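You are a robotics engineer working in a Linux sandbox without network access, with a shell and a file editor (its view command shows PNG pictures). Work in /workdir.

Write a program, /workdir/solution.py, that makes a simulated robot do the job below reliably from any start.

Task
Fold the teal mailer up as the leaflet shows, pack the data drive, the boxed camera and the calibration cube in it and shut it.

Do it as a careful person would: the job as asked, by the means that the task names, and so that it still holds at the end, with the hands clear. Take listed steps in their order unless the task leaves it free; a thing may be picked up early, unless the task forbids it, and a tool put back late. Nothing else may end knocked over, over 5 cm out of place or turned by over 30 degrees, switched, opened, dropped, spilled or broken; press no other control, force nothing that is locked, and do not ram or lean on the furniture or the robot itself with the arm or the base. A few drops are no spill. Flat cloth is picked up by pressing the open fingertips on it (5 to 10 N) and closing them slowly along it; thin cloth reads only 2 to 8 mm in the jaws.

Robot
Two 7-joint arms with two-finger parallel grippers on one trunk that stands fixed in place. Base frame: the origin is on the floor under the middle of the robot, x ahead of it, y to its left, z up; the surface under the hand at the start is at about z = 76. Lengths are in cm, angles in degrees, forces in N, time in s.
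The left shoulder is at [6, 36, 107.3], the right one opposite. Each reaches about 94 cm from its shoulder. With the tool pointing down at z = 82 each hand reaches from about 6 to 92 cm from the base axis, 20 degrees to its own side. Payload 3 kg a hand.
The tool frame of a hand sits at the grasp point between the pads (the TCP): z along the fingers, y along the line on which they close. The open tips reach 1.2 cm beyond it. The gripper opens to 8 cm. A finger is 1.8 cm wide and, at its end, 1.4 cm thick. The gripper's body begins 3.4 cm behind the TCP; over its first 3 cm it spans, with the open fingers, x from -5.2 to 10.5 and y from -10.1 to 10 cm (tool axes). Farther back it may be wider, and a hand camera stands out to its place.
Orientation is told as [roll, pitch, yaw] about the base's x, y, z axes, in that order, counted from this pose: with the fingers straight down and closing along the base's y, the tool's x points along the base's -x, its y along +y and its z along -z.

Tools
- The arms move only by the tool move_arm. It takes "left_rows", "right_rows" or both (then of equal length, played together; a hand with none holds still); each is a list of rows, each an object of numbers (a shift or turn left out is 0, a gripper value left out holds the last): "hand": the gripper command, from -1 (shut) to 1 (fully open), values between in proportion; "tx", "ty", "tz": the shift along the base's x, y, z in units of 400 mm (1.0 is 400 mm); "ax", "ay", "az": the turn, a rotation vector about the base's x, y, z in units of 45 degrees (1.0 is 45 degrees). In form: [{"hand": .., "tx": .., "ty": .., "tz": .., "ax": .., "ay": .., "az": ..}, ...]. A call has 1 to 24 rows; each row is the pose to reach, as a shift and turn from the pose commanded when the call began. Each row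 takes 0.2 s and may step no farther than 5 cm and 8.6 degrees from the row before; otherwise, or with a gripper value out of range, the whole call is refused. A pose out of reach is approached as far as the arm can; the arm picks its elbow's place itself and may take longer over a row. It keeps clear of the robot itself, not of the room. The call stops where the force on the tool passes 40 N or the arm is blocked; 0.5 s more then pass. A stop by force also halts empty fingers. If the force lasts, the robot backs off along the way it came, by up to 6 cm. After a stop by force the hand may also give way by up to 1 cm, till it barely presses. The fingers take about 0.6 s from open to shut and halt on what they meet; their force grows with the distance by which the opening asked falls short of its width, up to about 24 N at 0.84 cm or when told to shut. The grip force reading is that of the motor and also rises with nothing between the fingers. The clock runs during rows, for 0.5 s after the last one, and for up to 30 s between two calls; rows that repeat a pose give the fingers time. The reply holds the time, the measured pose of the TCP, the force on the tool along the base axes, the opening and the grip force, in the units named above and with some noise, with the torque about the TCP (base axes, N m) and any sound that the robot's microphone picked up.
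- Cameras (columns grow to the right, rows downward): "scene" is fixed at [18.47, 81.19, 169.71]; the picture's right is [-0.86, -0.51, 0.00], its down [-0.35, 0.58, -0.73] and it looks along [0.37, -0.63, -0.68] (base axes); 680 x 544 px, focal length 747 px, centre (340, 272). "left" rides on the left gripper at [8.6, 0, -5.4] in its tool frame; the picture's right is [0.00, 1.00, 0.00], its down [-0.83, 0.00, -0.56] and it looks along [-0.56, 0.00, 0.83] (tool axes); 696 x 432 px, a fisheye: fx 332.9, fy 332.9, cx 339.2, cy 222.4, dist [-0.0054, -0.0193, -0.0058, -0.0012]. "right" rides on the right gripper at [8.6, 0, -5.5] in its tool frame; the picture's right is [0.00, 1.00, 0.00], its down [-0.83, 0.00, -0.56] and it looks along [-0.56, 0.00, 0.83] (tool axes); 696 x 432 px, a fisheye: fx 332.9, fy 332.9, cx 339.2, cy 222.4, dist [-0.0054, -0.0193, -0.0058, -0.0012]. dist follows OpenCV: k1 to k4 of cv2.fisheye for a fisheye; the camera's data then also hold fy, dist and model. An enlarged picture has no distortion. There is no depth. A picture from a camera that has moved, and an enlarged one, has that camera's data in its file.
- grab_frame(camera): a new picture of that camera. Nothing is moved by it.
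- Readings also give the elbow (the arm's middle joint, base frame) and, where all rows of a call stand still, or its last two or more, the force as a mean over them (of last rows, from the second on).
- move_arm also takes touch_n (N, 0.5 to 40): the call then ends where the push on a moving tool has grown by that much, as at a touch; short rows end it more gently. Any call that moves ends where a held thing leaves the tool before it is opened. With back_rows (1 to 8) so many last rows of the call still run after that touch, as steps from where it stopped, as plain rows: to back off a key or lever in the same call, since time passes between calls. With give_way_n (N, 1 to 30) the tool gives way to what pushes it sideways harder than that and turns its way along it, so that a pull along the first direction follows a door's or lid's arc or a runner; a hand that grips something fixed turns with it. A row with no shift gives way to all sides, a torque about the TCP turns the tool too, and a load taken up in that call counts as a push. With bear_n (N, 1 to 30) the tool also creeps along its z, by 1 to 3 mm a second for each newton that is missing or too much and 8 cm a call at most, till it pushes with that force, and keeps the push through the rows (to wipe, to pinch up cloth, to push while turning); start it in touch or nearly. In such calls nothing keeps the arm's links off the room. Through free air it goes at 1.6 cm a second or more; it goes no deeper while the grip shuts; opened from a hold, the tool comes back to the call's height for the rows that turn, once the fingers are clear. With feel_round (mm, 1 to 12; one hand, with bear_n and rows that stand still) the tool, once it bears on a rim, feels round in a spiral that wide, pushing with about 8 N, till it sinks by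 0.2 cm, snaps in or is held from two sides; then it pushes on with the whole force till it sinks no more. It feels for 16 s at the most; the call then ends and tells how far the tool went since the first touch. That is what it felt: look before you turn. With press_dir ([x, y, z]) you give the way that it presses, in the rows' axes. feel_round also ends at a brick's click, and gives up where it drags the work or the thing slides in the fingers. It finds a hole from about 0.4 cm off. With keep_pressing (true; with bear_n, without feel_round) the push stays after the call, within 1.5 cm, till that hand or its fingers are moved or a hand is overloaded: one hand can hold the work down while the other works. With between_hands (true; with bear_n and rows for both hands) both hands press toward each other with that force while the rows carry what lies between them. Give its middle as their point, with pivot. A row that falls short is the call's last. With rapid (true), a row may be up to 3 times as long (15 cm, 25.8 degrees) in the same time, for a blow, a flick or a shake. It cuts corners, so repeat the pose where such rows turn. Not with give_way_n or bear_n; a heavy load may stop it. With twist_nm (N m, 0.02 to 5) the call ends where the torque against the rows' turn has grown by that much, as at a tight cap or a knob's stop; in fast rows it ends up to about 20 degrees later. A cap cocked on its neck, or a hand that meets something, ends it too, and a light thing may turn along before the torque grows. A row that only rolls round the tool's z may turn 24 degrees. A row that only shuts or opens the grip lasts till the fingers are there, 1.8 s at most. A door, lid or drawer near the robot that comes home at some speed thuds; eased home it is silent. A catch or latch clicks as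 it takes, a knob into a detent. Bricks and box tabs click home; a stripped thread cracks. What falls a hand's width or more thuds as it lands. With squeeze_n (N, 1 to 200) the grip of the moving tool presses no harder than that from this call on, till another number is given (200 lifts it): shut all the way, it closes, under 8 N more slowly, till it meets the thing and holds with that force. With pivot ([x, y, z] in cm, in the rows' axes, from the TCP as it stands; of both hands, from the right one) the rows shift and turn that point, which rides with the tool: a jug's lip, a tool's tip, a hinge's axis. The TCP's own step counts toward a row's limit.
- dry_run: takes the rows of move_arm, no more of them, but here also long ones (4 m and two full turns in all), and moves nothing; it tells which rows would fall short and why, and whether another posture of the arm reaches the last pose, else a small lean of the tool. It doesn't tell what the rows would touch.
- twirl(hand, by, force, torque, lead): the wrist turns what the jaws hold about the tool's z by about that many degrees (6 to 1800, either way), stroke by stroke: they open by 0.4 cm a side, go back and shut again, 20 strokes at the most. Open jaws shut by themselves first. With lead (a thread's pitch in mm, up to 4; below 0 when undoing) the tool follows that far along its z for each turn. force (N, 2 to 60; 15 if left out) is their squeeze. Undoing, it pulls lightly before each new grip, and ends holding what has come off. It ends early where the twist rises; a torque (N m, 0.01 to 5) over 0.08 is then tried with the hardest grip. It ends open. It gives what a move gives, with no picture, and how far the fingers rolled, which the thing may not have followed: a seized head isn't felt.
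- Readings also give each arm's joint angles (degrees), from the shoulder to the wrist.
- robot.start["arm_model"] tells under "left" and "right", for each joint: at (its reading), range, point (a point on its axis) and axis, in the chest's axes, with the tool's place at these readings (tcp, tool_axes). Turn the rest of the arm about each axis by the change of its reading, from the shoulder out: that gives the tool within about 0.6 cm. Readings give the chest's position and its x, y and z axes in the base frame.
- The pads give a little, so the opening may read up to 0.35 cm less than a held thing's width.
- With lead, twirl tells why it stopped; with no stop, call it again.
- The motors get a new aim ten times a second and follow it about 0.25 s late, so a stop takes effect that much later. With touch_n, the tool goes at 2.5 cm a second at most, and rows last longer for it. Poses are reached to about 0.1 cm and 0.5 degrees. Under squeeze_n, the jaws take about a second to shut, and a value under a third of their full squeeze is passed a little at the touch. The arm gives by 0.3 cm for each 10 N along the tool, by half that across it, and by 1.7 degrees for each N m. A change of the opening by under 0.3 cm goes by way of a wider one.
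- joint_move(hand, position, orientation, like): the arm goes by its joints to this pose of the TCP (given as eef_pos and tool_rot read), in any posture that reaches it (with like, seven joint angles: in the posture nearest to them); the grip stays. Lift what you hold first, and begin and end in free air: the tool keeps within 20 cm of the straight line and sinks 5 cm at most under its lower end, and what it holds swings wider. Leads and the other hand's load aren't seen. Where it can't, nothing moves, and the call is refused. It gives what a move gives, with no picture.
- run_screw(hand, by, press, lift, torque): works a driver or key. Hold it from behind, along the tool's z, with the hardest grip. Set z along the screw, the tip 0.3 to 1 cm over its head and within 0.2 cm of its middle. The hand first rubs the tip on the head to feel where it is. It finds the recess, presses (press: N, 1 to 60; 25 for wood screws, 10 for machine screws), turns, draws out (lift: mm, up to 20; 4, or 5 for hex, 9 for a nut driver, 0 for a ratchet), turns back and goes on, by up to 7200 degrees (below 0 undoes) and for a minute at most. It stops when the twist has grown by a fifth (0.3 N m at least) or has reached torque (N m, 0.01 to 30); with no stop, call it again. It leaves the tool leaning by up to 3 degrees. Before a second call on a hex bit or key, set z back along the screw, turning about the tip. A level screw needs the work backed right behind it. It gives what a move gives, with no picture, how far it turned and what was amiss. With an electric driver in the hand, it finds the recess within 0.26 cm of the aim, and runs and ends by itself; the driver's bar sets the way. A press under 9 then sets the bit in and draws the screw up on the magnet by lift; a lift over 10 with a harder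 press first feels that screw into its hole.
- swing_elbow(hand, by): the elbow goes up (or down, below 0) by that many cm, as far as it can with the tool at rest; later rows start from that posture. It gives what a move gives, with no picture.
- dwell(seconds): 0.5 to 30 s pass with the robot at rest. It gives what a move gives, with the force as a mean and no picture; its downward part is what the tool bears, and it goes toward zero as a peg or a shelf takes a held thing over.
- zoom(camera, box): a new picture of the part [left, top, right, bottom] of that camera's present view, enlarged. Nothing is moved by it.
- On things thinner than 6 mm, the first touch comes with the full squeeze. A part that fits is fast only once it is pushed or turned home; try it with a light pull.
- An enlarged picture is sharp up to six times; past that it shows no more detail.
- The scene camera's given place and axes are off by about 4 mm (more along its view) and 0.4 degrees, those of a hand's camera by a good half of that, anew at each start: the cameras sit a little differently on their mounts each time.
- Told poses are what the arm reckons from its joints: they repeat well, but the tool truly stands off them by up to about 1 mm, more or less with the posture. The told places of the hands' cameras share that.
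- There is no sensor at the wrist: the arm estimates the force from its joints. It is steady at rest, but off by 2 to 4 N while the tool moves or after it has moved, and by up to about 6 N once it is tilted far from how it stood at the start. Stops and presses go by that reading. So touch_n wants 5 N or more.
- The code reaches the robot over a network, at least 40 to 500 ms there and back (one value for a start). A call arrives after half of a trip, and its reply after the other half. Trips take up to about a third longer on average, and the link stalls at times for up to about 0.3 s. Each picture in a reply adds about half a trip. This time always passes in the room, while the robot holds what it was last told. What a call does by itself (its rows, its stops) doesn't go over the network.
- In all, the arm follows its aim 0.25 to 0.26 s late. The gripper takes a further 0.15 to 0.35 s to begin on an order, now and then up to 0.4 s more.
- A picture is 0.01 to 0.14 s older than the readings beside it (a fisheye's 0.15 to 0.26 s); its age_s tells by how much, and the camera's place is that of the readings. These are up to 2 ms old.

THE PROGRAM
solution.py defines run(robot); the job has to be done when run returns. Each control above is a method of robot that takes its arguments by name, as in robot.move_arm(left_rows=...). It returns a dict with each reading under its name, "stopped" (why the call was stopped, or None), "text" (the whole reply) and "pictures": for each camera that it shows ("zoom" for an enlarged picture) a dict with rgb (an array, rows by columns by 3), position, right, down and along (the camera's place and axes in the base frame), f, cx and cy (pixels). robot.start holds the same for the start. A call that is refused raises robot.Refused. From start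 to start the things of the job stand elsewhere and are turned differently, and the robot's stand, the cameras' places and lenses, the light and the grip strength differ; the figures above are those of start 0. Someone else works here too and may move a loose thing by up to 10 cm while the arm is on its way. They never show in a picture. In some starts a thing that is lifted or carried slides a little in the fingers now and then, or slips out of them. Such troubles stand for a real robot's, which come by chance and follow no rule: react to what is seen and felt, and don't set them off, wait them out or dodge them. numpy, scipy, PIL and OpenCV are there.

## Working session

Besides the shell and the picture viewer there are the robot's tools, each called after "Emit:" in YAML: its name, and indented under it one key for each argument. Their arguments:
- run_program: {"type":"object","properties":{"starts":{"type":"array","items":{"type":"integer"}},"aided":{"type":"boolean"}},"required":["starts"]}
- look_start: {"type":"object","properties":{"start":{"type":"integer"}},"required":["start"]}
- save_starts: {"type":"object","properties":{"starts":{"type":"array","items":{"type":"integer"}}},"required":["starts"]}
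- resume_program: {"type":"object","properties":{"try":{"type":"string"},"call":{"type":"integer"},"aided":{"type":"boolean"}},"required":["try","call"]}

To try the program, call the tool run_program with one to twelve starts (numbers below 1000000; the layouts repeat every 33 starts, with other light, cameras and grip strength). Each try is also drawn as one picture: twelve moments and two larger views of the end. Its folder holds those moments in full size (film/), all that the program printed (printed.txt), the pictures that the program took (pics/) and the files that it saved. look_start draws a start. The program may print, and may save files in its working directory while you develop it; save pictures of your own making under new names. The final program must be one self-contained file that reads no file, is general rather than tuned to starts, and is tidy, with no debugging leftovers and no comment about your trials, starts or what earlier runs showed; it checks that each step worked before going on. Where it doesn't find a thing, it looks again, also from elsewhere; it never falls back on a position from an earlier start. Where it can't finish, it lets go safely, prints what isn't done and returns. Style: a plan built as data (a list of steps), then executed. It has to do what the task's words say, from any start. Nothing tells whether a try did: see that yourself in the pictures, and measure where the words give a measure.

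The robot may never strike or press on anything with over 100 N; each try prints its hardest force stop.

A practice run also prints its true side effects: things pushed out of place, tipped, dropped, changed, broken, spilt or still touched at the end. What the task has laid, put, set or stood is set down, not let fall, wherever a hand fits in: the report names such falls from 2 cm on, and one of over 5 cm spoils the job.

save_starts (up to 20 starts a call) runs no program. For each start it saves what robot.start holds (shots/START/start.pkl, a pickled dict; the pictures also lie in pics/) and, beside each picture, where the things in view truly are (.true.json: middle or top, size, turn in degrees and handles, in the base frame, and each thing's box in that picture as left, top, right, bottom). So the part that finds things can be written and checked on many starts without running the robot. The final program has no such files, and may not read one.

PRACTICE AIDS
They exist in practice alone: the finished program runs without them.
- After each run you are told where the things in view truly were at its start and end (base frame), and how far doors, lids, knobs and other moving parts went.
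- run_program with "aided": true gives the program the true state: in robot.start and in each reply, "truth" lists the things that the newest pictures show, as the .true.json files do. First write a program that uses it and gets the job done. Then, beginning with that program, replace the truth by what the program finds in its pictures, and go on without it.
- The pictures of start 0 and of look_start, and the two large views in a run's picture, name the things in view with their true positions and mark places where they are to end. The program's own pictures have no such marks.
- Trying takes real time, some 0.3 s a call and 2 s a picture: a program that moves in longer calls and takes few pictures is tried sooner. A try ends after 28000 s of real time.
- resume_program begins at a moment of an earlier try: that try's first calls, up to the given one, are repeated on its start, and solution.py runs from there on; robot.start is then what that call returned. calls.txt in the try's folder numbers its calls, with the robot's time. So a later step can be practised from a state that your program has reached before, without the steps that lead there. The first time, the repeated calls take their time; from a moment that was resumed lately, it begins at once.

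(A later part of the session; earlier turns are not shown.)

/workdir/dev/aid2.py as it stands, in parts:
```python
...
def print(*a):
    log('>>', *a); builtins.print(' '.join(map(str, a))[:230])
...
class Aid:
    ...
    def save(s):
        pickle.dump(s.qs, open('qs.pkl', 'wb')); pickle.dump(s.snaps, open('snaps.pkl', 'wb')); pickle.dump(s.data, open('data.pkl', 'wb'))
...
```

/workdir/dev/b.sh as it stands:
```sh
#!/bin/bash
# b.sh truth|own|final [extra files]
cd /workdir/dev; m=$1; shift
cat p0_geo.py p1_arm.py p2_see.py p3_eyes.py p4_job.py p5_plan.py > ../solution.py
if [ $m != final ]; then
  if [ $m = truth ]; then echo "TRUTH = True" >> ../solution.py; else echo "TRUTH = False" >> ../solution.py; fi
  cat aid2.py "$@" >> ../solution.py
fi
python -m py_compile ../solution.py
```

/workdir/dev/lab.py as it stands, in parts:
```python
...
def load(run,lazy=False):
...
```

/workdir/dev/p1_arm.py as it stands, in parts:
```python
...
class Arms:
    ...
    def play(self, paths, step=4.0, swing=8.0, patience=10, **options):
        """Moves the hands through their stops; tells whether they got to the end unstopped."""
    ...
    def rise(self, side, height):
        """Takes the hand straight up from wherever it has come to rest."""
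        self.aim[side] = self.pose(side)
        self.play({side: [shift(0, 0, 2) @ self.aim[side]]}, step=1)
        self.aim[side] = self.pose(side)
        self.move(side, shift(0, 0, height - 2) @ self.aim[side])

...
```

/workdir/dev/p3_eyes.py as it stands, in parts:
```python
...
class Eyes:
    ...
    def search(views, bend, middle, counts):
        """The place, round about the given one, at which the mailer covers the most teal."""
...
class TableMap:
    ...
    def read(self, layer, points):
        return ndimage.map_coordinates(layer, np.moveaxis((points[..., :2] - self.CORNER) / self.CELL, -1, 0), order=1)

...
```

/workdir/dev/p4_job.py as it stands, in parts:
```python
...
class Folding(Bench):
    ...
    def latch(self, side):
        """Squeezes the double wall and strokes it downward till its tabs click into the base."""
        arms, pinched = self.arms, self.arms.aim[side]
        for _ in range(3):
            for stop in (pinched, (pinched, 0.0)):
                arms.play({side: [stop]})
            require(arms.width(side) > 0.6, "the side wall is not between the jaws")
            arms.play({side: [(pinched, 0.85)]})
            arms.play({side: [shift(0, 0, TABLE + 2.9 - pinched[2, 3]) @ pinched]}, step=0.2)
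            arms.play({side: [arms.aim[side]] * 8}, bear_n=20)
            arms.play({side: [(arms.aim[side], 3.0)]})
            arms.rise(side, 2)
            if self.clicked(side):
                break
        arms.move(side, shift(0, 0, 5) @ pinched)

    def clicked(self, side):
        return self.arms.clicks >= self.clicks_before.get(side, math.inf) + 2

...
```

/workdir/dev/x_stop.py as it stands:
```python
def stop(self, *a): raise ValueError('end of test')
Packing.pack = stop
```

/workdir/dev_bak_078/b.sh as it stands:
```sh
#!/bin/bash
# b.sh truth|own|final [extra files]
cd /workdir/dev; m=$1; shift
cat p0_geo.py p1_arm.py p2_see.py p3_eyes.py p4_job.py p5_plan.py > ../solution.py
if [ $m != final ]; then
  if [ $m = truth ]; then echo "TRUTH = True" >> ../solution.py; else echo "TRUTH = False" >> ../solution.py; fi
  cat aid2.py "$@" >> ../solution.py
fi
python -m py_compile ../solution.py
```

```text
truly, at the start (base frame, cm): teal mailer middle [63.6, 14.8, 76.1], turned -85.0 degrees; data drive middle [71.8, -26.9, 77.3], turned -18.0 degrees; teal mailer inside top [64.0, 14.8, 76.3], turned -85.0 degrees; boxed camera middle [73.6, -19.6, 77.7], turned -11.0 degrees; calibration cube middle [70.1, -33.7, 77.8], turned -2.0 degrees; teal mailer front wall middle [55.1, 14.1, 76.1], turned to -0.0 degrees (shut 90.0, open 0.0); teal mailer left front ear middle [54.2, 25.6, 76.1], turned to -0.0 degrees (shut 90.0, open 0.0); teal mailer left outer wall middle [62.6, 27.0, 76.1], turned to -0.0 degrees (shut 90.0, open 0.0); post tray middle [71.8, -26.9, 76.6], turned -14.0 degrees; teal mailer right front ear middle [56.1, 2.7, 76.1], turned to -0.0 degrees (shut 90.0, open 0.0); teal mailer left wall top middle [62.3, 30.2, 76.1], turned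 to 0.0 degrees (shut 90.0, open 0.0); teal mailer left inner wall middle [62.0, 33.4, 76.1], turned to 0.0 degrees (shut 90.0, open 0.0); teal mailer right outer wall middle [64.6, 2.6, 76.1], turned to -0.0 degrees (shut 90.0, open 0.0); teal mailer back wall middle [72.1, 15.5, 76.1], turned to -0.0 degrees (shut 90.0, open 0.0); teal mailer left back ear middle [71.0, 26.9, 76.1], turned to 0.0 degrees (shut 90.0, open 0.0); teal mailer right wall top middle [64.8, -0.6, 76.1], turned to 0.0 degrees (shut 90.0, open 0.0)
truly, at the end (base frame, cm): teal mailer right wall top middle [60.4, -0.2, 82.0], turned to 82.7 degrees (shut 90.0, open 0.0); teal mailer left wall top middle [60.0, 17.8, 82.0], turned to 81.7 degrees (shut 90.0, open 0.0); teal mailer lid middle [60.2, 8.8, 81.7], turned to 91.1 degrees (shut 90.0, open 0.0); teal mailer right lid wing middle [60.4, 0.7, 79.6], turned to 91.4 degrees (shut 90.0, open 0.0); teal mailer left lid wing middle [60.0, 17.0, 79.6], turned to 92.0 degrees (shut 90.0, open 0.0); teal mailer right inner wall middle [60.4, 0.2, 79.2], turned to 96.5 degrees (shut 90.0, open 0.0); teal mailer right outer wall middle [60.4, -0.5, 79.1], turned to 89.6 degrees (shut 90.0, open 0.0); teal mailer left inner wall middle [60.0, 17.5, 79.2], turned to 97.5 degrees (shut 90.0, open 0.0); teal mailer left outer wall middle [60.0, 18.2, 79.1], turned to 89.6 degrees (shut 90.0, open 0.0); teal mailer back wall middle [65.8, 9.0, 79.1], turned to 91.3 degrees (shut 90.0, open 0.0); teal mailer front wall middle [54.5, 8.7, 79.0], turned to 88.8 degrees (shut 90.0, open 0.0)
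truly, parts that move: teal mailer front wall turns from 90 (shut) to 0 (open) degrees: -0 at the start, -0.1 to 144 on the way, 88.8 at the end; teal mailer left front ear turns from 90 (shut) to 0 (open) degrees: -0 at the start, -16.8 to 160.1 on the way, 89.9 at the end; teal mailer left outer wall turns from 90 (shut) to 0 (open) degrees: -0 at the start, -0.2 to 90.6 on the way, 89.6 at the end; teal mailer right front ear turns from 90 (shut) to 0 (open) degrees: -0 at the start, -16.8 to 160.8 on the way, 89.5 at the end; teal mailer left wall top turns from 90 (shut) to 0 (open) degrees: 0 at the start, -0.3 to 81.7 on the way, 81.7 at the end; teal mailer left inner wall turns from 90 (shut) to 0 (open) degrees: 0 at the start, 0 to 107.9 on the way, 97.5 at the end; teal mailer right outer wall turns from 90 (shut) to 0 (open) degrees: -0 at the start, -0 to 90.5 on the way, 89.6 at the end; teal mailer back wall turns from 90 (shut) to 0 (open) degrees: -0 at the start, -0 to 146.8 on the way, 91.3 at the end
pack the data drive: stopped in row 2 (right hand): the held thing left the tool; the commanded pose is now the measured one
The mailer is folded, packed and shut.

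start 307: the program ran to its end; ended at 808 s after 358 calls; force stops 0; side effects: none; picture: runs/090_start307/film.png
truly, at the start (base frame, cm): teal mailer middle [57.0, 9.9, 76.1], turned -97.0 degrees; data drive middle [63.7, -25.3, 77.3], turned -160.0 degrees; teal mailer inside top [57.4, 9.8, 76.3], turned -97.0 degrees; boxed camera middle [66.7, -32.2, 77.7], turned -153.0 degrees; calibration cube middle [60.8, -18.9, 77.8], turned -144.0 degrees; teal mailer left outer wall middle [58.5, 22.0, 76.1], turned to -0.0 degrees (shut 90.0, open 0.0); teal mailer left front ear middle [50.1, 22.3, 76.1], turned to -0.0 degrees (shut 90.0, open 0.0); teal mailer left wall top middle [59.0, 25.3, 76.1], turned to 0.0 degrees (shut 90.0, open 0.0); teal mailer left inner wall middle [59.4, 28.4, 76.1], turned to 0.0 degrees (shut 90.0, open 0.0); teal mailer front wall middle [48.5, 11.0, 76.1], turned to 0.0 degrees (shut 90.0, open 0.0); teal mailer left back ear middle [66.8, 20.2, 76.1], turned to 0.0 degrees (shut 90.0, open 0.0); post tray middle [63.7, -25.3, 76.6], turned -156.0 degrees; teal mailer back wall middle [65.5, 8.8, 76.1], turned to -0.0 degrees (shut 90.0, open 0.0); teal mailer left lid wing middle [75.2, 18.0, 76.1], turned to 0.0 degrees (shut 90.0, open 0.0); teal mailer right front ear middle [47.2, -0.4, 76.1], turned to -0.0 degrees (shut 90.0, open 0.0); teal mailer right outer wall middle [55.4, -2.3, 76.1], turned to -0.0 degrees (shut 90.0, open 0.0)
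truly, at the end (base frame, cm): teal mailer right wall top middle [53.3, -0.3, 82.0], turned to 80.8 degrees (shut 90.0, open 0.0); teal mailer left wall top middle [53.3, 17.8, 82.0], turned to 87.0 degrees (shut 90.0, open 0.0); teal mailer lid middle [53.4, 8.8, 81.7], turned to 91.1 degrees (shut 90.0, open 0.0); teal mailer right lid wing middle [53.4, 0.6, 79.6], turned to 90.9 degrees (shut 90.0, open 0.0); teal mailer left lid wing middle [53.4, 16.9, 79.6], turned to 91.7 degrees (shut 90.0, open 0.0); teal mailer right inner wall middle [53.3, 0.1, 79.2], turned to 98.4 degrees (shut 90.0, open 0.0); teal mailer right outer wall middle [53.3, -0.6, 79.1], turned to 89.6 degrees (shut 90.0, open 0.0); teal mailer left inner wall middle [53.3, 17.4, 79.1], turned to 92.3 degrees (shut 90.0, open 0.0); teal mailer left outer wall middle [53.3, 18.1, 79.1], turned to 89.5 degrees (shut 90.0, open 0.0); teal mailer back wall middle [58.9, 8.8, 79.1], turned to 91.3 degrees (shut 90.0, open 0.0); teal mailer front wall middle [47.6, 8.8, 79.0], turned to 87.5 degrees (shut 90.0, open 0.0); post tray middle [63.7, -25.3, 76.6], turned -156.0 degrees
truly, parts that move: teal mailer left outer wall turns from 90 (shut) to 0 (open) degrees: -0 at the start, -0 to 90.6 on the way, 89.5 at the end; teal mailer left front ear turns from 90 (shut) to 0 (open) degrees: -0 at the start, -20.7 to 163 on the way, 89.6 at the end; teal mailer left wall top turns from 90 (shut) to 0 (open) degrees: 0 at the start, -0.4 to 87.1 on the way, 87 at the end; teal mailer left inner wall turns from 90 (shut) to 0 (open) degrees: 0 at the start, 0 to 102.6 on the way, 92.3 at the end; teal mailer front wall turns from 90 (shut) to 0 (open) degrees: 0 at the start, 0 to 145.6 on the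 way, 87.5 at the end; teal mailer left back ear turns from 90 (shut) to 0 (open) degrees: 0 at the start, -13.2 to 157.1 on the way, 89.5 at the end; teal mailer back wall turns from 90 (shut) to 0 (open) degrees: -0 at the start, -0 to 148 on the way, 91.3 at the end; teal mailer left lid wing turns from 90 (shut) to 0 (open) degrees: 0 at the start, 0 to 159.6 on the way, 91.7 at the end
The mailer is folded, packed and shut.

start 308: the program ran to its end; ended at 815 s after 363 calls; force stops 0; side effects: none; picture: runs/090_start308/film.png
truly, at the start (base frame, cm): teal mailer middle [58.1, 19.7, 76.1], turned -86.0 degrees; data drive middle [64.3, -22.1, 77.3], turned -19.0 degrees; teal mailer inside top [58.5, 19.7, 76.3], turned -86.0 degrees; boxed camera middle [66.2, -14.9, 77.7], turned -12.0 degrees; calibration cube middle [62.5, -28.9, 77.8], turned -3.0 degrees; teal mailer front wall middle [49.6, 19.1, 76.1], turned to -0.0 degrees (shut 90.0, open 0.0); teal mailer right front ear middle [50.5, 7.7, 76.1], turned to -0.0 degrees (shut 90.0, open 0.0); teal mailer right outer wall middle [58.9, 7.5, 76.1], turned to -0.0 degrees (shut 90.0, open 0.0); teal mailer left front ear middle [48.9, 30.6, 76.1], turned to -0.0 degrees (shut 90.0, open 0.0); teal mailer right wall top middle [59.1, 4.3, 76.1], turned to 0.0 degrees (shut 90.0, open 0.0); teal mailer back wall middle [66.7, 20.3, 76.1], turned to -0.0 degrees (shut 90.0, open 0.0); teal mailer left outer wall middle [57.3, 31.9, 76.1], turned to -0.0 degrees (shut 90.0, open 0.0); teal mailer right back ear middle [67.3, 8.8, 76.1], turned to 0.0 degrees (shut 90.0, open 0.0); teal mailer right inner wall middle [59.4, 1.1, 76.1], turned to 0.0 degrees (shut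 90.0, open 0.0); teal mailer left wall top middle [57.1, 35.2, 76.1], turned to 0.0 degrees (shut 90.0, open 0.0); post tray middle [64.3, -22.1, 76.6], turned -15.0 degrees
truly, at the end (base frame, cm): teal mailer right wall top middle [56.4, 4.7, 82.0], turned to 82.0 degrees (shut 90.0, open 0.0); teal mailer left wall top middle [56.5, 22.8, 82.0], turned to 84.7 degrees (shut 90.0, open 0.0); teal mailer lid middle [56.5, 13.7, 81.7], turned to 91.1 degrees (shut 90.0, open 0.0); teal mailer right lid wing middle [56.4, 5.6, 79.6], turned to 91.6 degrees (shut 90.0, open 0.0); teal mailer left lid wing middle [56.6, 21.9, 79.6], turned to 92.0 degrees (shut 90.0, open 0.0); teal mailer right inner wall middle [56.4, 5.1, 79.2], turned to 97.2 degrees (shut 90.0, open 0.0); teal mailer right outer wall middle [56.3, 4.4, 79.1], turned to 89.6 degrees (shut 90.0, open 0.0); teal mailer left inner wall middle [56.5, 22.4, 79.2], turned to 94.6 degrees (shut 90.0, open 0.0); teal mailer left outer wall middle [56.6, 23.1, 79.1], turned to 89.6 degrees (shut 90.0, open 0.0); teal mailer back wall middle [62.0, 13.7, 79.1], turned to 91.3 degrees (shut 90.0, open 0.0); teal mailer front wall middle [50.7, 13.8, 79.0], turned to 87.6 degrees (shut 90.0, open 0.0)
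truly, parts that move: teal mailer front wall turns from 90 (shut) to 0 (open) degrees: -0 at the start, -0.8 to 144.9 on the way, 87.6 at the end; teal mailer right front ear turns from 90 (shut) to 0 (open) degrees: -0 at the start, -18.9 to 160.5 on the way, 89.5 at the end; teal mailer right outer wall turns from 90 (shut) to 0 (open) degrees: -0 at the start, -0 to 90.5 on the way, 89.6 at the end; teal mailer left front ear turns from 90 (shut) to 0 (open) degrees: -0 at the start, -18.9 to 159.9 on the way, 89.8 at the end; teal mailer right wall top turns from 90 (shut) to 0 (open) degrees: 0 at the start, -0.4 to 82 on the way, 82 at the end; teal mailer back wall turns from 90 (shut) to 0 (open) degrees: -0 at the start, -0 to 148.1 on the way, 91.3 at the end; teal mailer left outer wall turns from 90 (shut) to 0 (open) degrees: -0 at the start, -0.2 to 90.6 on the way, 89.6 at the end; teal mailer right back ear turns from 90 (shut) to 0 (open) degrees: 0 at the start, -27.8 to 152.5 on the way, 89.5 at the end
The mailer is folded, packed and shut.

start 309: the program ran to its end; ended at 991 s after 399 calls; force stops 0; side effects: none; picture: runs/090_start309/film.png
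truly, at the start (base frame, cm): teal mailer middle [66.5, 30.2, 76.1], turned -86.0 degrees; data drive middle [76.9, -2.7, 77.3], turned 85.0 degrees; teal mailer inside top [66.9, 30.2, 76.3], turned -86.0 degrees; boxed camera middle [69.4, -2.7, 77.7], turned 92.0 degrees; calibration cube middle [83.9, -2.8, 77.8], turned 101.0 degrees; teal mailer front wall middle [58.0, 29.6, 76.1], turned to 0.0 degrees (shut 90.0, open 0.0); teal mailer left front ear middle [57.3, 41.0, 76.1], turned to -0.0 degrees (shut 90.0, open 0.0); teal mailer right front ear middle [59.0, 18.1, 76.1], turned to -0.0 degrees (shut 90.0, open 0.0); teal mailer left outer wall middle [65.6, 42.4, 76.1], turned to -0.0 degrees (shut 90.0, open 0.0); teal mailer left wall top middle [65.4, 45.6, 76.1], turned to 0.0 degrees (shut 90.0, open 0.0); teal mailer left inner wall middle [65.2, 48.8, 76.1], turned to 0.0 degrees (shut 90.0, open 0.0); teal mailer right outer wall middle [67.4, 18.0, 76.1], turned to -0.0 degrees (shut 90.0, open 0.0); teal mailer back wall middle [75.1, 30.8, 76.1], turned to -0.0 degrees (shut 90.0, open 0.0); teal mailer right wall top middle [67.6, 14.7, 76.1], turned to 0.0 degrees (shut 90.0, open 0.0); teal mailer left back ear middle [74.1, 42.3, 76.1], turned to 0.0 degrees (shut 90.0, open 0.0); post tray middle [76.9, -2.7, 76.6], turned 89.0 degrees
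truly, at the end (base frame, cm): teal mailer right wall top middle [55.5, 15.0, 82.0], turned to 84.2 degrees (shut 90.0, open 0.0); teal mailer left wall top middle [55.6, 33.0, 82.0], turned to 86.0 degrees (shut 90.0, open 0.0); teal mailer lid middle [55.6, 24.0, 81.8], turned to 90.7 degrees (shut 90.0, open 0.0); teal mailer right lid wing middle [55.5, 15.9, 79.6], turned to 91.2 degrees (shut 90.0, open 0.0); teal mailer left lid wing middle [55.6, 32.1, 79.6], turned to 92.4 degrees (shut 90.0, open 0.0); teal mailer right inner wall middle [55.5, 15.4, 79.2], turned to 95.1 degrees (shut 90.0, open 0.0); teal mailer right outer wall middle [55.5, 14.7, 79.1], turned to 89.5 degrees (shut 90.0, open 0.0); teal mailer left inner wall middle [55.6, 32.7, 79.1], turned to 93.3 degrees (shut 90.0, open 0.0); teal mailer left outer wall middle [55.6, 33.4, 79.1], turned to 89.5 degrees (shut 90.0, open 0.0); teal mailer back wall middle [61.1, 24.0, 79.1], turned to 91.3 degrees (shut 90.0, open 0.0); teal mailer tuck flap middle [50.2, 24.1, 79.0], turned to 88.7 degrees (shut 90.0, open 0.0); teal mailer front wall middle [49.8, 24.1, 79.0], turned to 86.8 degrees (shut 90.0, open 0.0); post tray middle [76.9, -2.7, 76.6], turned 89.0 degrees
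truly, parts that move: teal mailer front wall turns from 90 (shut) to 0 (open) degrees: 0 at the start, 0 to 145.8 on the way, 86.8 at the end; teal mailer left front ear turns from 90 (shut) to 0 (open) degrees: -0 at the start, -21.4 to 159.7 on the way, 89.5 at the end; teal mailer right front ear turns from 90 (shut) to 0 (open) degrees: -0 at the start, -21.4 to 161.9 on the way, 89.7 at the end; teal mailer left outer wall turns from 90 (shut) to 0 (open) degrees: -0 at the start, -0.1 to 90.6 on the way, 89.5 at the end; teal mailer left wall top turns from 90 (shut) to 0 (open) degrees: 0 at the start, -0.4 to 86.3 on the way, 86 at the end; teal mailer left inner wall turns from 90 (shut) to 0 (open) degrees: 0 at the start, 0 to 104.8 on the way, 93.3 at the end; teal mailer right outer wall turns from 90 (shut) to 0 (open) degrees: -0 at the start, -0 to 90.5 on the way, 89.5 at the end; teal mailer back wall turns from 90 (shut) to 0 (open) degrees: -0 at the start, -0 to 148 on the way, 91.3 at the end
The mailer is folded, packed and shut.

start 310: the program ran to its end; ended at 847 s after 383 calls; force stops 0; side effects: none; picture: runs/090_start310/film.png
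truly, at the start (base frame, cm): teal mailer middle [59.3, 14.9, 76.1], turned -81.0 degrees; data drive middle [70.5, -29.8, 77.3], turned 14.0 degrees; teal mailer inside top [59.7, 14.9, 76.3], turned -81.0 degrees; boxed camera middle [68.2, -22.7, 77.7], turned 21.0 degrees; calibration cube middle [72.6, -36.5, 77.8], turned 30.0 degrees; teal mailer back wall middle [67.7, 16.3, 76.1], turned to -0.0 degrees (shut 90.0, open 0.0); teal mailer lid middle [76.0, 17.7, 76.1], turned to -0.0 degrees (shut 90.0, open 0.0); teal mailer left back ear middle [65.7, 27.6, 76.1], turned to 0.0 degrees (shut 90.0, open 0.0); teal mailer right back ear middle [69.5, 4.9, 76.1], turned to 0.0 degrees (shut 90.0, open 0.0); teal mailer left outer wall middle [57.2, 26.9, 76.1], turned to -0.0 degrees (shut 90.0, open 0.0); teal mailer left lid wing middle [74.4, 27.9, 76.1], turned to 0.0 degrees (shut 90.0, open 0.0); teal mailer right lid wing middle [77.8, 7.5, 76.1], turned to 0.0 degrees (shut 90.0, open 0.0); teal mailer right outer wall middle [61.3, 2.8, 76.1], turned to -0.0 degrees (shut 90.0, open 0.0); teal mailer left wall top middle [56.7, 30.1, 76.1], turned to 0.0 degrees (shut 90.0, open 0.0); teal mailer front wall middle [50.9, 13.5, 76.1], turned to -0.0 degrees (shut 90.0, open 0.0); teal mailer tuck flap middle [83.9, 19.0, 76.1], turned to -0.0 degrees (shut 90.0, open 0.0)
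truly, at the end (base frame, cm): teal mailer right wall top middle [56.6, -0.3, 82.0], turned to 87.4 degrees (shut 90.0, open 0.0); teal mailer left wall top middle [56.3, 17.7, 82.0], turned to 87.6 degrees (shut 90.0, open 0.0); teal mailer lid middle [56.5, 8.7, 81.7], turned to 91.1 degrees (shut 90.0, open 0.0); teal mailer right lid wing middle [56.6, 0.5, 79.6], turned to 91.6 degrees (shut 90.0, open 0.0); teal mailer left lid wing middle [56.4, 16.8, 79.6], turned to 90.9 degrees (shut 90.0, open 0.0); teal mailer right inner wall middle [56.6, 0.0, 79.1], turned to 91.9 degrees (shut 90.0, open 0.0); teal mailer right outer wall middle [56.6, -0.7, 79.1], turned to 89.5 degrees (shut 90.0, open 0.0); teal mailer left inner wall middle [56.3, 17.3, 79.1], turned to 91.7 degrees (shut 90.0, open 0.0); teal mailer left outer wall middle [56.3, 18.0, 79.1], turned to 89.5 degrees (shut 90.0, open 0.0); teal mailer back wall middle [62.0, 8.7, 79.1], turned to 91.3 degrees (shut 90.0, open 0.0); teal mailer tuck flap middle [51.0, 8.6, 78.9], turned to 88.4 degrees (shut 90.0, open 0.0); teal mailer front wall middle [50.7, 8.6, 79.0], turned to 87.8 degrees (shut 90.0, open 0.0)
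truly, parts that move: teal mailer back wall turns from 90 (shut) to 0 (open) degrees: -0 at the start, -0 to 147.2 on the way, 91.3 at the end; teal mailer lid turns from 90 (shut) to 0 (open) degrees: -0 at the start, -1.2 to 91.1 on the way, 91.1 at the end; teal mailer left back ear turns from 90 (shut) to 0 (open) degrees: 0 at the start, -12.3 to 158.4 on the way, 89.7 at the end; teal mailer right back ear turns from 90 (shut) to 0 (open) degrees: 0 at the start, -26.4 to 152.5 on the way, 89.5 at the end; teal mailer left outer wall turns from 90 (shut) to 0 (open) degrees: -0 at the start, -0.1 to 90.6 on the way, 89.5 at the end; teal mailer left lid wing turns from 90 (shut) to 0 (open) degrees: 0 at the start, 0 to 158 on the way, 90.9 at the end; teal mailer right lid wing turns from 90 (shut) to 0 (open) degrees: 0 at the start, 0 to 159.1 on the way, 91.6 at the end; teal mailer right outer wall turns from 90 (shut) to 0 (open) degrees: -0 at the start, -0 to 90.4 on the way, 89.5 at the end
fold the right side wall over and lock it: the side wall is not between the jaws
The mailer is folded, packed and shut.

start 311: the program ran to its end; ended at 766 s after 372 calls; force stops 0; side effects: none; picture: runs/090_start311/film.png
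truly, at the start (base frame, cm): teal mailer middle [59.0, 15.1, 76.1], turned -128.0 degrees; data drive middle [58.0, -21.4, 77.3], turned -141.0 degrees; teal mailer inside top [59.3, 14.9, 76.3], turned -128.0 degrees; boxed camera middle [63.1, -26.9, 77.7], turned -134.0 degrees; calibration cube middle [53.2, -16.3, 77.8], turned -125.0 degrees; teal mailer front wall middle [52.3, 20.4, 76.1], turned to 0.0 degrees (shut 90.0, open 0.0); post tray middle [58.0, -21.4, 76.6], turned -137.0 degrees; teal mailer right front ear middle [45.3, 11.3, 76.1], turned to -0.0 degrees (shut 90.0, open 0.0); teal mailer left front ear middle [59.5, 29.3, 76.1], turned to -0.0 degrees (shut 90.0, open 0.0); teal mailer right outer wall middle [51.4, 5.5, 76.1], turned to -0.0 degrees (shut 90.0, open 0.0); teal mailer left outer wall middle [66.6, 24.7, 76.1], turned to -0.0 degrees (shut 90.0, open 0.0); teal mailer back wall middle [65.7, 9.8, 76.1], turned to -0.0 degrees (shut 90.0, open 0.0); teal mailer right wall top middle [49.4, 3.0, 76.1], turned to 0.0 degrees (shut 90.0, open 0.0); teal mailer left wall top middle [68.6, 27.2, 76.1], turned to 0.0 degrees (shut 90.0, open 0.0); toy eggplant middle [77.2, -29.7, 77.6], turned -81.0 degrees; teal mailer right back ear middle [58.5, 0.9, 76.1], turned to 0.0 degrees (shut 90.0, open 0.0)
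truly, at the end (base frame, cm): teal mailer right wall top middle [54.5, 5.6, 82.0], turned to 80.6 degrees (shut 90.0, open 0.0); teal mailer left wall top middle [55.3, 23.6, 82.0], turned to 78.7 degrees (shut 90.0, open 0.0); teal mailer lid middle [54.9, 14.6, 81.7], turned to 91.1 degrees (shut 90.0, open 0.0); teal mailer right lid wing middle [54.6, 6.5, 79.6], turned to 90.6 degrees (shut 90.0, open 0.0); teal mailer left lid wing middle [55.3, 22.8, 79.6], turned to 90.9 degrees (shut 90.0, open 0.0); teal mailer right inner wall middle [54.5, 6.0, 79.2], turned to 98.6 degrees (shut 90.0, open 0.0); teal mailer right outer wall middle [54.5, 5.3, 79.1], turned to 89.6 degrees (shut 90.0, open 0.0); teal mailer left inner wall middle [55.3, 23.3, 79.2], turned to 100.5 degrees (shut 90.0, open 0.0); teal mailer left outer wall middle [55.3, 24.0, 79.1], turned to 89.6 degrees (shut 90.0, open 0.0); teal mailer back wall middle [60.5, 14.4, 79.1], turned to 91.3 degrees (shut 90.0, open 0.0); teal mailer front wall middle [49.1, 14.9, 79.0], turned to 87.9 degrees (shut 90.0, open 0.0); teal mailer tuck flap middle [49.5, 14.9, 78.9], turned to 88.4 degrees (shut 90.0, open 0.0)
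truly, parts that move: teal mailer front wall turns from 90 (shut) to 0 (open) degrees: 0 at the start, 0 to 141.1 on the way, 87.9 at the end; teal mailer right front ear turns from 90 (shut) to 0 (open) degrees: -0 at the start, -9.7 to 157.8 on the way, 89.5 at the end; teal mailer left front ear turns from 90 (shut) to 0 (open) degrees: -0 at the start, -9.7 to 159.7 on the way, 89.8 at the end; teal mailer right outer wall turns from 90 (shut) to 0 (open) degrees: -0 at the start, -0.3 to 90.4 on the way, 89.6 at the end; teal mailer left outer wall turns from 90 (shut) to 0 (open) degrees: -0 at the start, -0 to 90.6 on the way, 89.6 at the end; teal mailer back wall turns from 90 (shut) to 0 (open) degrees: -0 at the start, -0 to 148.5 on the way, 91.3 at the end; teal mailer right wall top turns from 90 (shut) to 0 (open) degrees: 0 at the start, -0.4 to 80.7 on the way, 80.6 at the end; teal mailer left wall top turns from 90 (shut) to 0 (open) degrees: 0 at the start, -0.5 to 79.8 on the way, 78.7 at the end
fold the left side wall over and lock it: the side wall is not between the jaws
The mailer is folded, packed and shut.
```

```bash
cd /workdir/dev; python chk.py 090
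```

```text
(no output)
```

View /tmp/m.png

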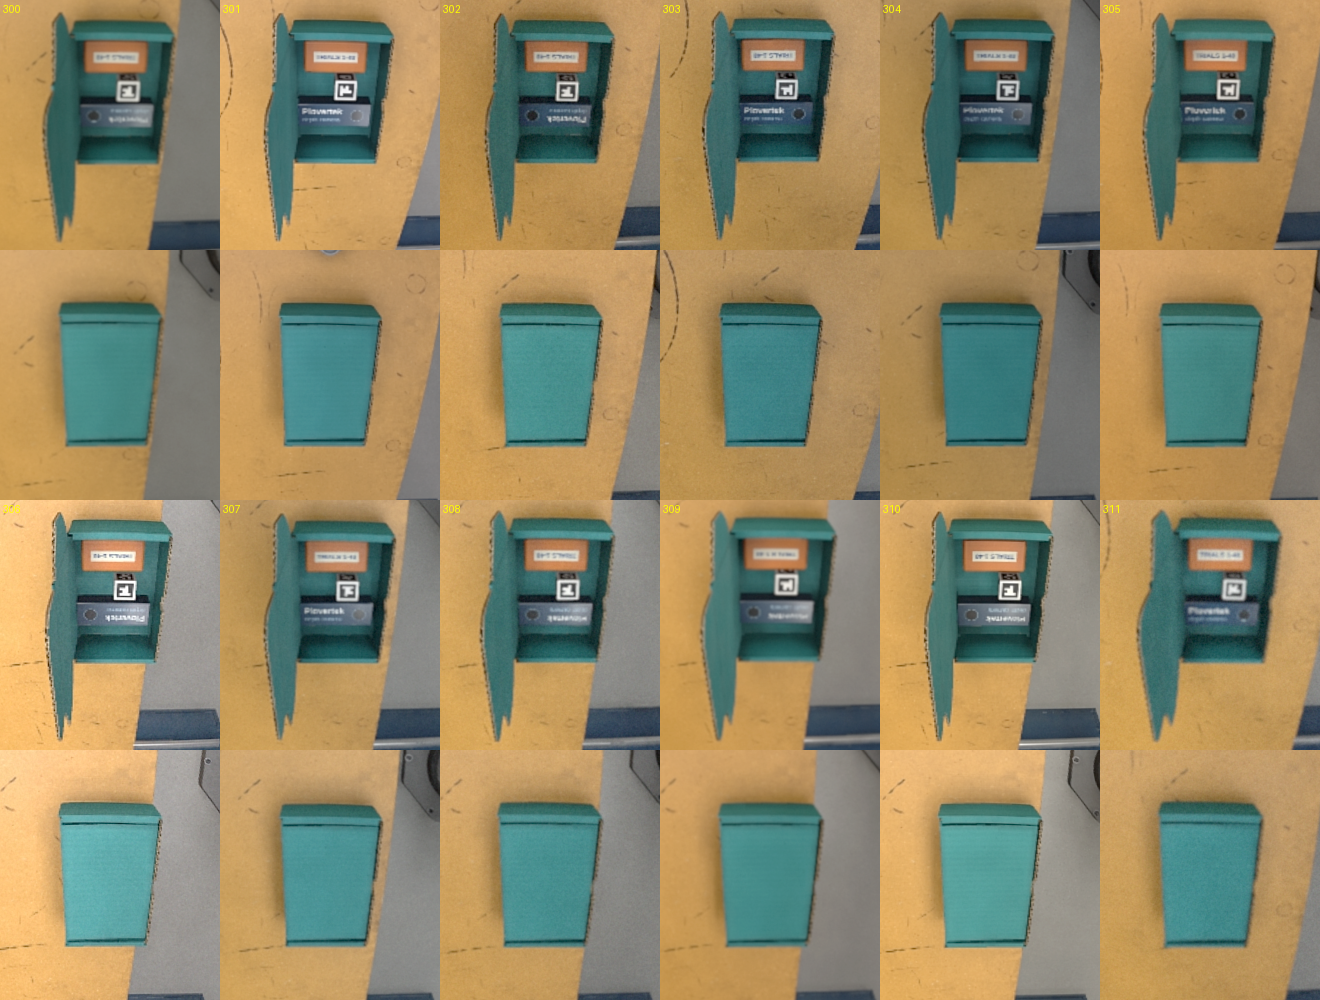

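```bash
cd /workdir/runs; python - <<'E'
import glob,json,re
from PIL import Image, ImageDraw
S=Image.new('RGB',(4*400,2*400))
for row,(r,k) in enumerate((('090_start310',2),('090_start311',1))):
    P=sorted(glob.glob(r+'/pics/*.json')); s=''; Q=[]
    for p in P:
        n=p.split('/')[-1][:-5].split('_')
        if n[1]=='scene' or int(n[0])==0: continue
        z=json.load(open(p))['position'][2]; s+=n[1][0].upper() if z>108 else n[1][0]; Q.append(p[:-5]+'.png')
    m=re.search('LLLLRr',s); i=m.end()-1+3*(k-1); print(r,s,[q.split('/')[-1] for q in Q[i:i+7]])
    for c,q in enumerate(Q[i:i+4]):
        im=Image.open(q).convert('RGB'); im=im.crop((240,0,440,200)).resize((400,400)) if c in(1,2) else im.crop((150,20,550,420)); ImageDraw.Draw(im).text((3,3),q[4:],fill='red'); S.paste(im,(400*c,400*row))
S.save('/tmp/m.png')
E
for r in 089_start290 089_start283; do echo $r; grep -E "latch|side_wall" $r/log.txt | sed -n '9,20p;31,42p' | sed -E 's/q6:[0-9]+ //; s/ F=.*Lbe[=?][0-9]+//; s/Rfe\S+ Rbe\S+//; s/\| d.*(heard.*)/\1/' | cut -c1-150; done
```

```text
090_start310 LRLRLRllRLRrLLLRlRRLRrLLLLRrLRlLRlLRRrrrlrLRRrrrlrLRRrrrlrLRrLRlLRlRLR ['221_left.png', '241_left.png', '242_right.png', '245_left.png', '271_left.png', '272_right.png', '276_right.png']
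090_start311 LRLRLRrrLLLLRlRRLRrLLLLRrLRrLRlLRRrrrlrLRRrrrlrLRRrrrlrLRrLRlLRlRLR ['175_right.png', '196_left.png', '197_right.png', '200_right.png', '227_left.png', '228_right.png', '232_left.png']
089_start290
#148 371s side_wall L[0.1 20.2 9.1] F[2 2 1] g5.17 R[-5.8 -6.6 4.5] F[1 -2 1] g0.27 q6:44 | Lo=46 Lt=10 Li=9  Ro=6 | d0.06,-0.08,-0.5
#149 373s side_wall L[0.1 13.5 11.6] F[1 1 1] g5.17 cl8.4 | Lo=85 Lt=7 Li=6  Ro=6 | d0.06,-0.08,-0.5
#150 377s side_wall L[-0.1 7.3 7.5] F[2 2 1] g5.17 cl3.1 | Lo=91 Lt=80 Li=10  Ro=6 | d0.13,-0.08,-0.2
#151 382s side_wall L[-0.1 9  4 ] F[1 0 -2] g0.92 cl4.2 | Lo=90 Lt=75 Li=106  Ro=6 | d0.10,0.07,0.1 tilt1
#152 383s latch L[-0.1 8.9 4 ] F[-0 0 -1] g0.99 cl4.2 | Lo=90 Lt=76 Li=104  Ro=6 | d0.11,-0.03,0.1 tilt1 STOP stopped in row 1 (left hand): the held t
#153 384s latch L[-0.1 9  3.9] F[-0 -0 0] g0.99 cl4.3 | Lo=90 Lt=76 Li=104  Ro=6 | d0.11,-0.03,0.1 tilt1
#154 385s latch L[-0.1 9  3.9] F[0 -0 -0] g0.92 cl4.2 | Lo=90 Lt=77 Li=104  Ro=6 | d0.00,0.07,0.1 tilt1
#155 387s latch L[-0.1 9  3.9] F[0 -0 -0] g0.95 cl4.2 | Lo=90 Lt=77 Li=104  Ro=6 | d0.00,0.07,0.1 tilt1
#156 389s latch L[-0.1 9  3.2] F[-1 1 8] g0.95 cl4.3 | Lo=90 Lt=82 Li=99  Ro=6 heard: click, click
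#157 391s latch L[-0  9  2.8] F[-3 3 20] g0.95 cl4.3 | Lo=90 Lt=88 Li=92  Ro=6 | d0.06,-0.03,0.1
#158 394s latch L[-0  9  2.8] F[1 1 3] g2.96 cl4.4 | Lo=90 Lt=88 Li=92  Ro=6 | d0.06,-0.03,0.1
#159 395s latch L[-0.1 9  3.9] F[1 -0 0] g2.96 cl4.3 | Lo=90 Lt=88 Li=92  Ro=6 | d0.06,-0.03,0.1
#174 418s side_wall joint R[-2 -27.2 23.2] F[1 -1 2] g7.96 | Lo=90 Lt=88 Li=92  Ro?6 | d-0.00,0.01,0.1
#175 421s side_wall R[ 0.1 -28.5 15.2] F[2 -1 3] g5.17 | Lo=90 Lt=88 Li=92  Ro?6 | d-0.00,0.01,0.1
#176 423s side_wall L[-5.8 8.4 5.3] F[3 -0 1] g0.27 | Lo=90 Lt=88 Li=92  Ro?6 | d-0.07,0.55,-0.2 tilt20
#177 425s side_wall R[ 0.2 -23.6  9.2] F[3 -1 2] g5.17 | Lo=90 Lt=88 Li=92  Ro=6 | d0.03,0.55,-0.2 tilt20
#178 429s side_wall L[-5.7 6.7 4.6] F[1 2 -0] g0.27 R[ 0.1 -20.3  9 ] F[2 -1 2] g5.17 q6:43 | Lo=90 Lt=88 Li=92  Ro=46 Rt=9 Ri=8 | d0.02,-0.00,0.2
#179 431s side_wall R[ 0.1 -13.5 11.5] F[2 -2 2] g5.17 cl8.4 | Lo=90 Lt=88 Li=92  Ro=84 Rt=7 Ri=6 | d0.05,0.03,0.3
#180 434s side_wall R[-0.1 -7.3 7.3] F[1 -2 4] g5.17 cl3.1 | Lo=90 Lt=88 Li=92  Ro=90 Rt=82 Ri=10 | d0.05,0.03,0.3
#181 440s side_wall R[-0.1 -9  3.9] F[3 -1 -1] g1.05 cl4.3 | Lo=90 Lt=88 Li=92  Ro=90 Rt=70 Ri=108 | d0.04,-0.15,-0.2 tilt1
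#182 441s latch R[-0.1 -9  3.9] F[3 -1 -0] g1.05 cl4.3 | Lo=90 Lt=88 Li=92  Ro=90 Rt=70 Ri=108 | d0.04,-0.05,-0.2 tilt1
#183 442s latch R[-0.1 -9  3.9] F[2 -1 -0] g0.88 cl4.3 | Lo=90 Lt=88 Li=92  Ro=90 Rt=72 Ri=108 | d0.04,-0.05,-0.2 tilt1
#184 443s latch R[-0.1 -9  3.9] F[2 -2 0] g0.95 cl4.3 | Lo=90 Lt=88 Li=92  Ro=90 Rt=72 Ri=108 | d0.04,-0.05,-0.2 tilt1
#185 445s latch R[-0.1 -8.9 3.3] F[2 -3 10] g0.95 cl4.3 | Lo=90 Lt=88 Li=92  Ro=90 Rt=81 Ri=100 heard: click, click
089_start283
#149 343s side_wall L[0.1 13.5 11.4] F[-0 0 1] g5.18 cl8.4 | Lo=84 Lt=7 Li=6  Ro=6 | d0.00,-0.23,-0.1
#150 347s side_wall L[-0.1 7.4 7.3] F[-0 1 2] g5.19 cl3.1 | Lo=90 Lt=83 Li=9  Ro=6 | d0.00,-0.23,-0.1
#151 352s side_wall L[-0.1 8.9 3.8] F[-1 -4 -2] g1.29 cl4.1 | Lo=89 Lt=71 Li=103  Ro=6 | d-0.05,0.12,0.4 tilt1
#152 353s latch L[-0.1 8.9 3.8] F[-2 -4 -1] g1.27 cl4.1 | Lo=90 Lt=71 Li=104  Ro=6 | d-0.05,0.12,0.4 tilt1
#153 354s latch L[-0.1 8.9 3.9] F[-0 -3 -2] g0.92 cl4.0 | Lo=90 Lt=71 Li=110  Ro=6 | d0.05,0.02,0.4 tilt1
#154 356s latch L[-0.1 9  3.8] F[-1 -3 -2] g0.96 cl4.1 | Lo=90 Lt=71 Li=110  Ro=6 | d0.05,0.02,0.4 tilt1
#155 357s latch L[-0 9 3] F[0 -2 3] g0.95 cl4.2 | Lo=90 Lt=80 Li=100  Ro=6 heard: click, click
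#156 360s latch L[-0  8.9 2.8] F[-2 -0 18] g0.96 cl4.2 | Lo=90 Lt=89 Li=92  Ro=6 | d0.00,-0.08,0.5
#157 361s latch L[-0  8.9 2.8] F[0 -0 1] g2.95 cl4.2 | Lo=90 Lt=88 Li=92  Ro=6 | d-0.02,-0.16,0.2
#158 362s latch L[-0  9  4.1] F[0 -0 -1] g2.95 cl4.2 | Lo=90 Lt=88 Li=92  Ro=6 | d0.00,-0.18,0.0
#159 363s latch L[-0  9  4.1] F[-1 -1 -0] g2.95 cl4.1 | Lo=90 Lt=88 Li=92  Ro=6 | d0.03,-0.18,0.2
#160 364s latch L[-0.1 9  8.9] F[1 -1 -1] g2.95 cl4.3 | Lo=90 Lt=88 Li=92  Ro=6 | d0.00,-0.20,-0.1
#175 387s side_wall R[ 0.1 -23.6  9.2] F[1 -1 -1] g5.18 | Lo=90 Lt=88 Li=92  Ro=6 | d0.01,0.57,-0.6 tilt20
#176 391s side_wall L[-5.8 6.6 4.5] F[-0 1 -1] g0.28 R[ 0.1 -20.2  9 ] F[-1 -2 -1] g5.16 q6:41 | Lo=90 Lt=88 Li=92  Ro=45 Rt=10 Ri=9 | d-0.03,0.02,-0.
#177 393s side_wall R[ 0.1 -13.5 11.4] F[0 -2 0] g5.17 cl8.5 | Lo=90 Lt=88 Li=92  Ro=85 Rt=7 Ri=6 | d-0.02,-0.05,-0.0
#178 397s side_wall R[-0.1 -7.4 7.3] F[1 -3 1] g5.17 cl3.2 | Lo=90 Lt=87 Li=92  Ro=90 Rt=82 Ri=10 | d-0.02,-0.05,-0.0
#179 402s side_wall R[-0.1 -9  3.9] F[0 1 -0] g1.19 cl4.2 | Lo=90 Lt=87 Li=92  Ro=90 Rt=70 Ri=105 | d-0.07,-0.24,-0.6 tilt1
#180 403s latch R[-0.1 -9  3.9] F[1 -0 -0] g1.18 cl4.3 | Lo=90 Lt=87 Li=92  Ro=90 Rt=70 Ri=106 | d-0.07,-0.14,-0.6 tilt1
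#181 404s latch R[-0 -9.1 3.9] F[1 -0 -1] g0.92 cl4.2 | Lo=90 Lt=87 Li=92  Ro=90 Rt=73 Ri=107 | d-0.07,-0.14,-0.6 tilt1
#182 405s latch R[-0 -9 4] F[2 -3 -1] g0.98 cl4.3 | Lo=90 Lt=87 Li=92  Ro=90 Rt=73 Ri=106 | d-0.07,-0.14,-0.6 tilt1
#183 407s latch R[-0 -9 3] F[1 -2 3] g0.96 cl4.4 | Lo=90 Lt=87 Li=92  Ro=90 Rt=81 Ri=100 heard: click, click
#184 409s latch R[-0 -8.9 2.8] F[-4 -6 19] g1.01 cl4.4 | Lo=90 Lt=87 Li=92  Ro=90 Rt=87 Ri=93 | d-0.06,-0.03,-0.4
#185 411s latch R[-0 -8.9 2.9] F[-0 -1 0] g2.96 cl4.3 | Lo=90 Lt=87 Li=92  Ro=90 Rt=87 Ri=92 | d-0.03,-0.02,-0.1
#186 412s latch R[-0 -9 4] F[-1 -2 -1] g2.96 cl4.3 | Lo=90 Lt=87 Li=92  Ro=90 Rt=87 Ri=92 | d-0.03,-0.02,-0.1
```

View /tmp/m.png

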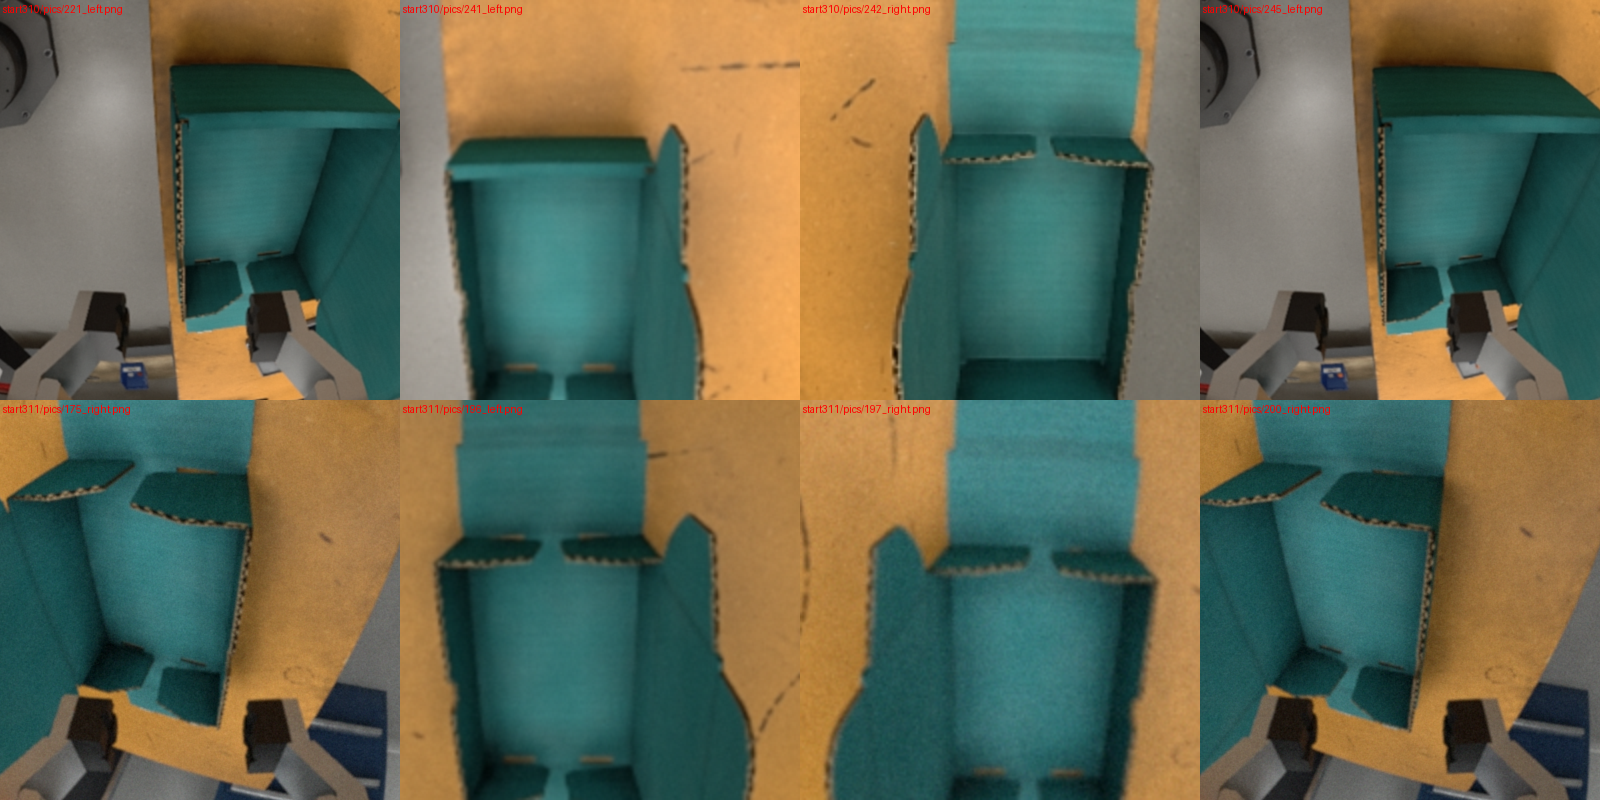

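```bash
cd /workdir/dev; python - <<'E'
s=open('p4_job.py').read()
a="""            arms.play({side: [(arms.aim[side], 3.0)]})
            arms.rise(side, 2)
            if self.clicked(side):
"""
b="""            arms.play({side: [(arms.aim[side], 3.0)]})
            if self.clicked(side):      # the gripper's body then presses the wall's top flat
                arms.play({side: [arms.aim[side]] * 10}, bear_n=20)
            arms.rise(side, 2)
            if self.clicked(side):
"""
assert s.count(a)==1; open('p4_job.py','w').write(s.replace(a,b))
E
./b.sh own x_stop.py
```

```text
(no output)
```

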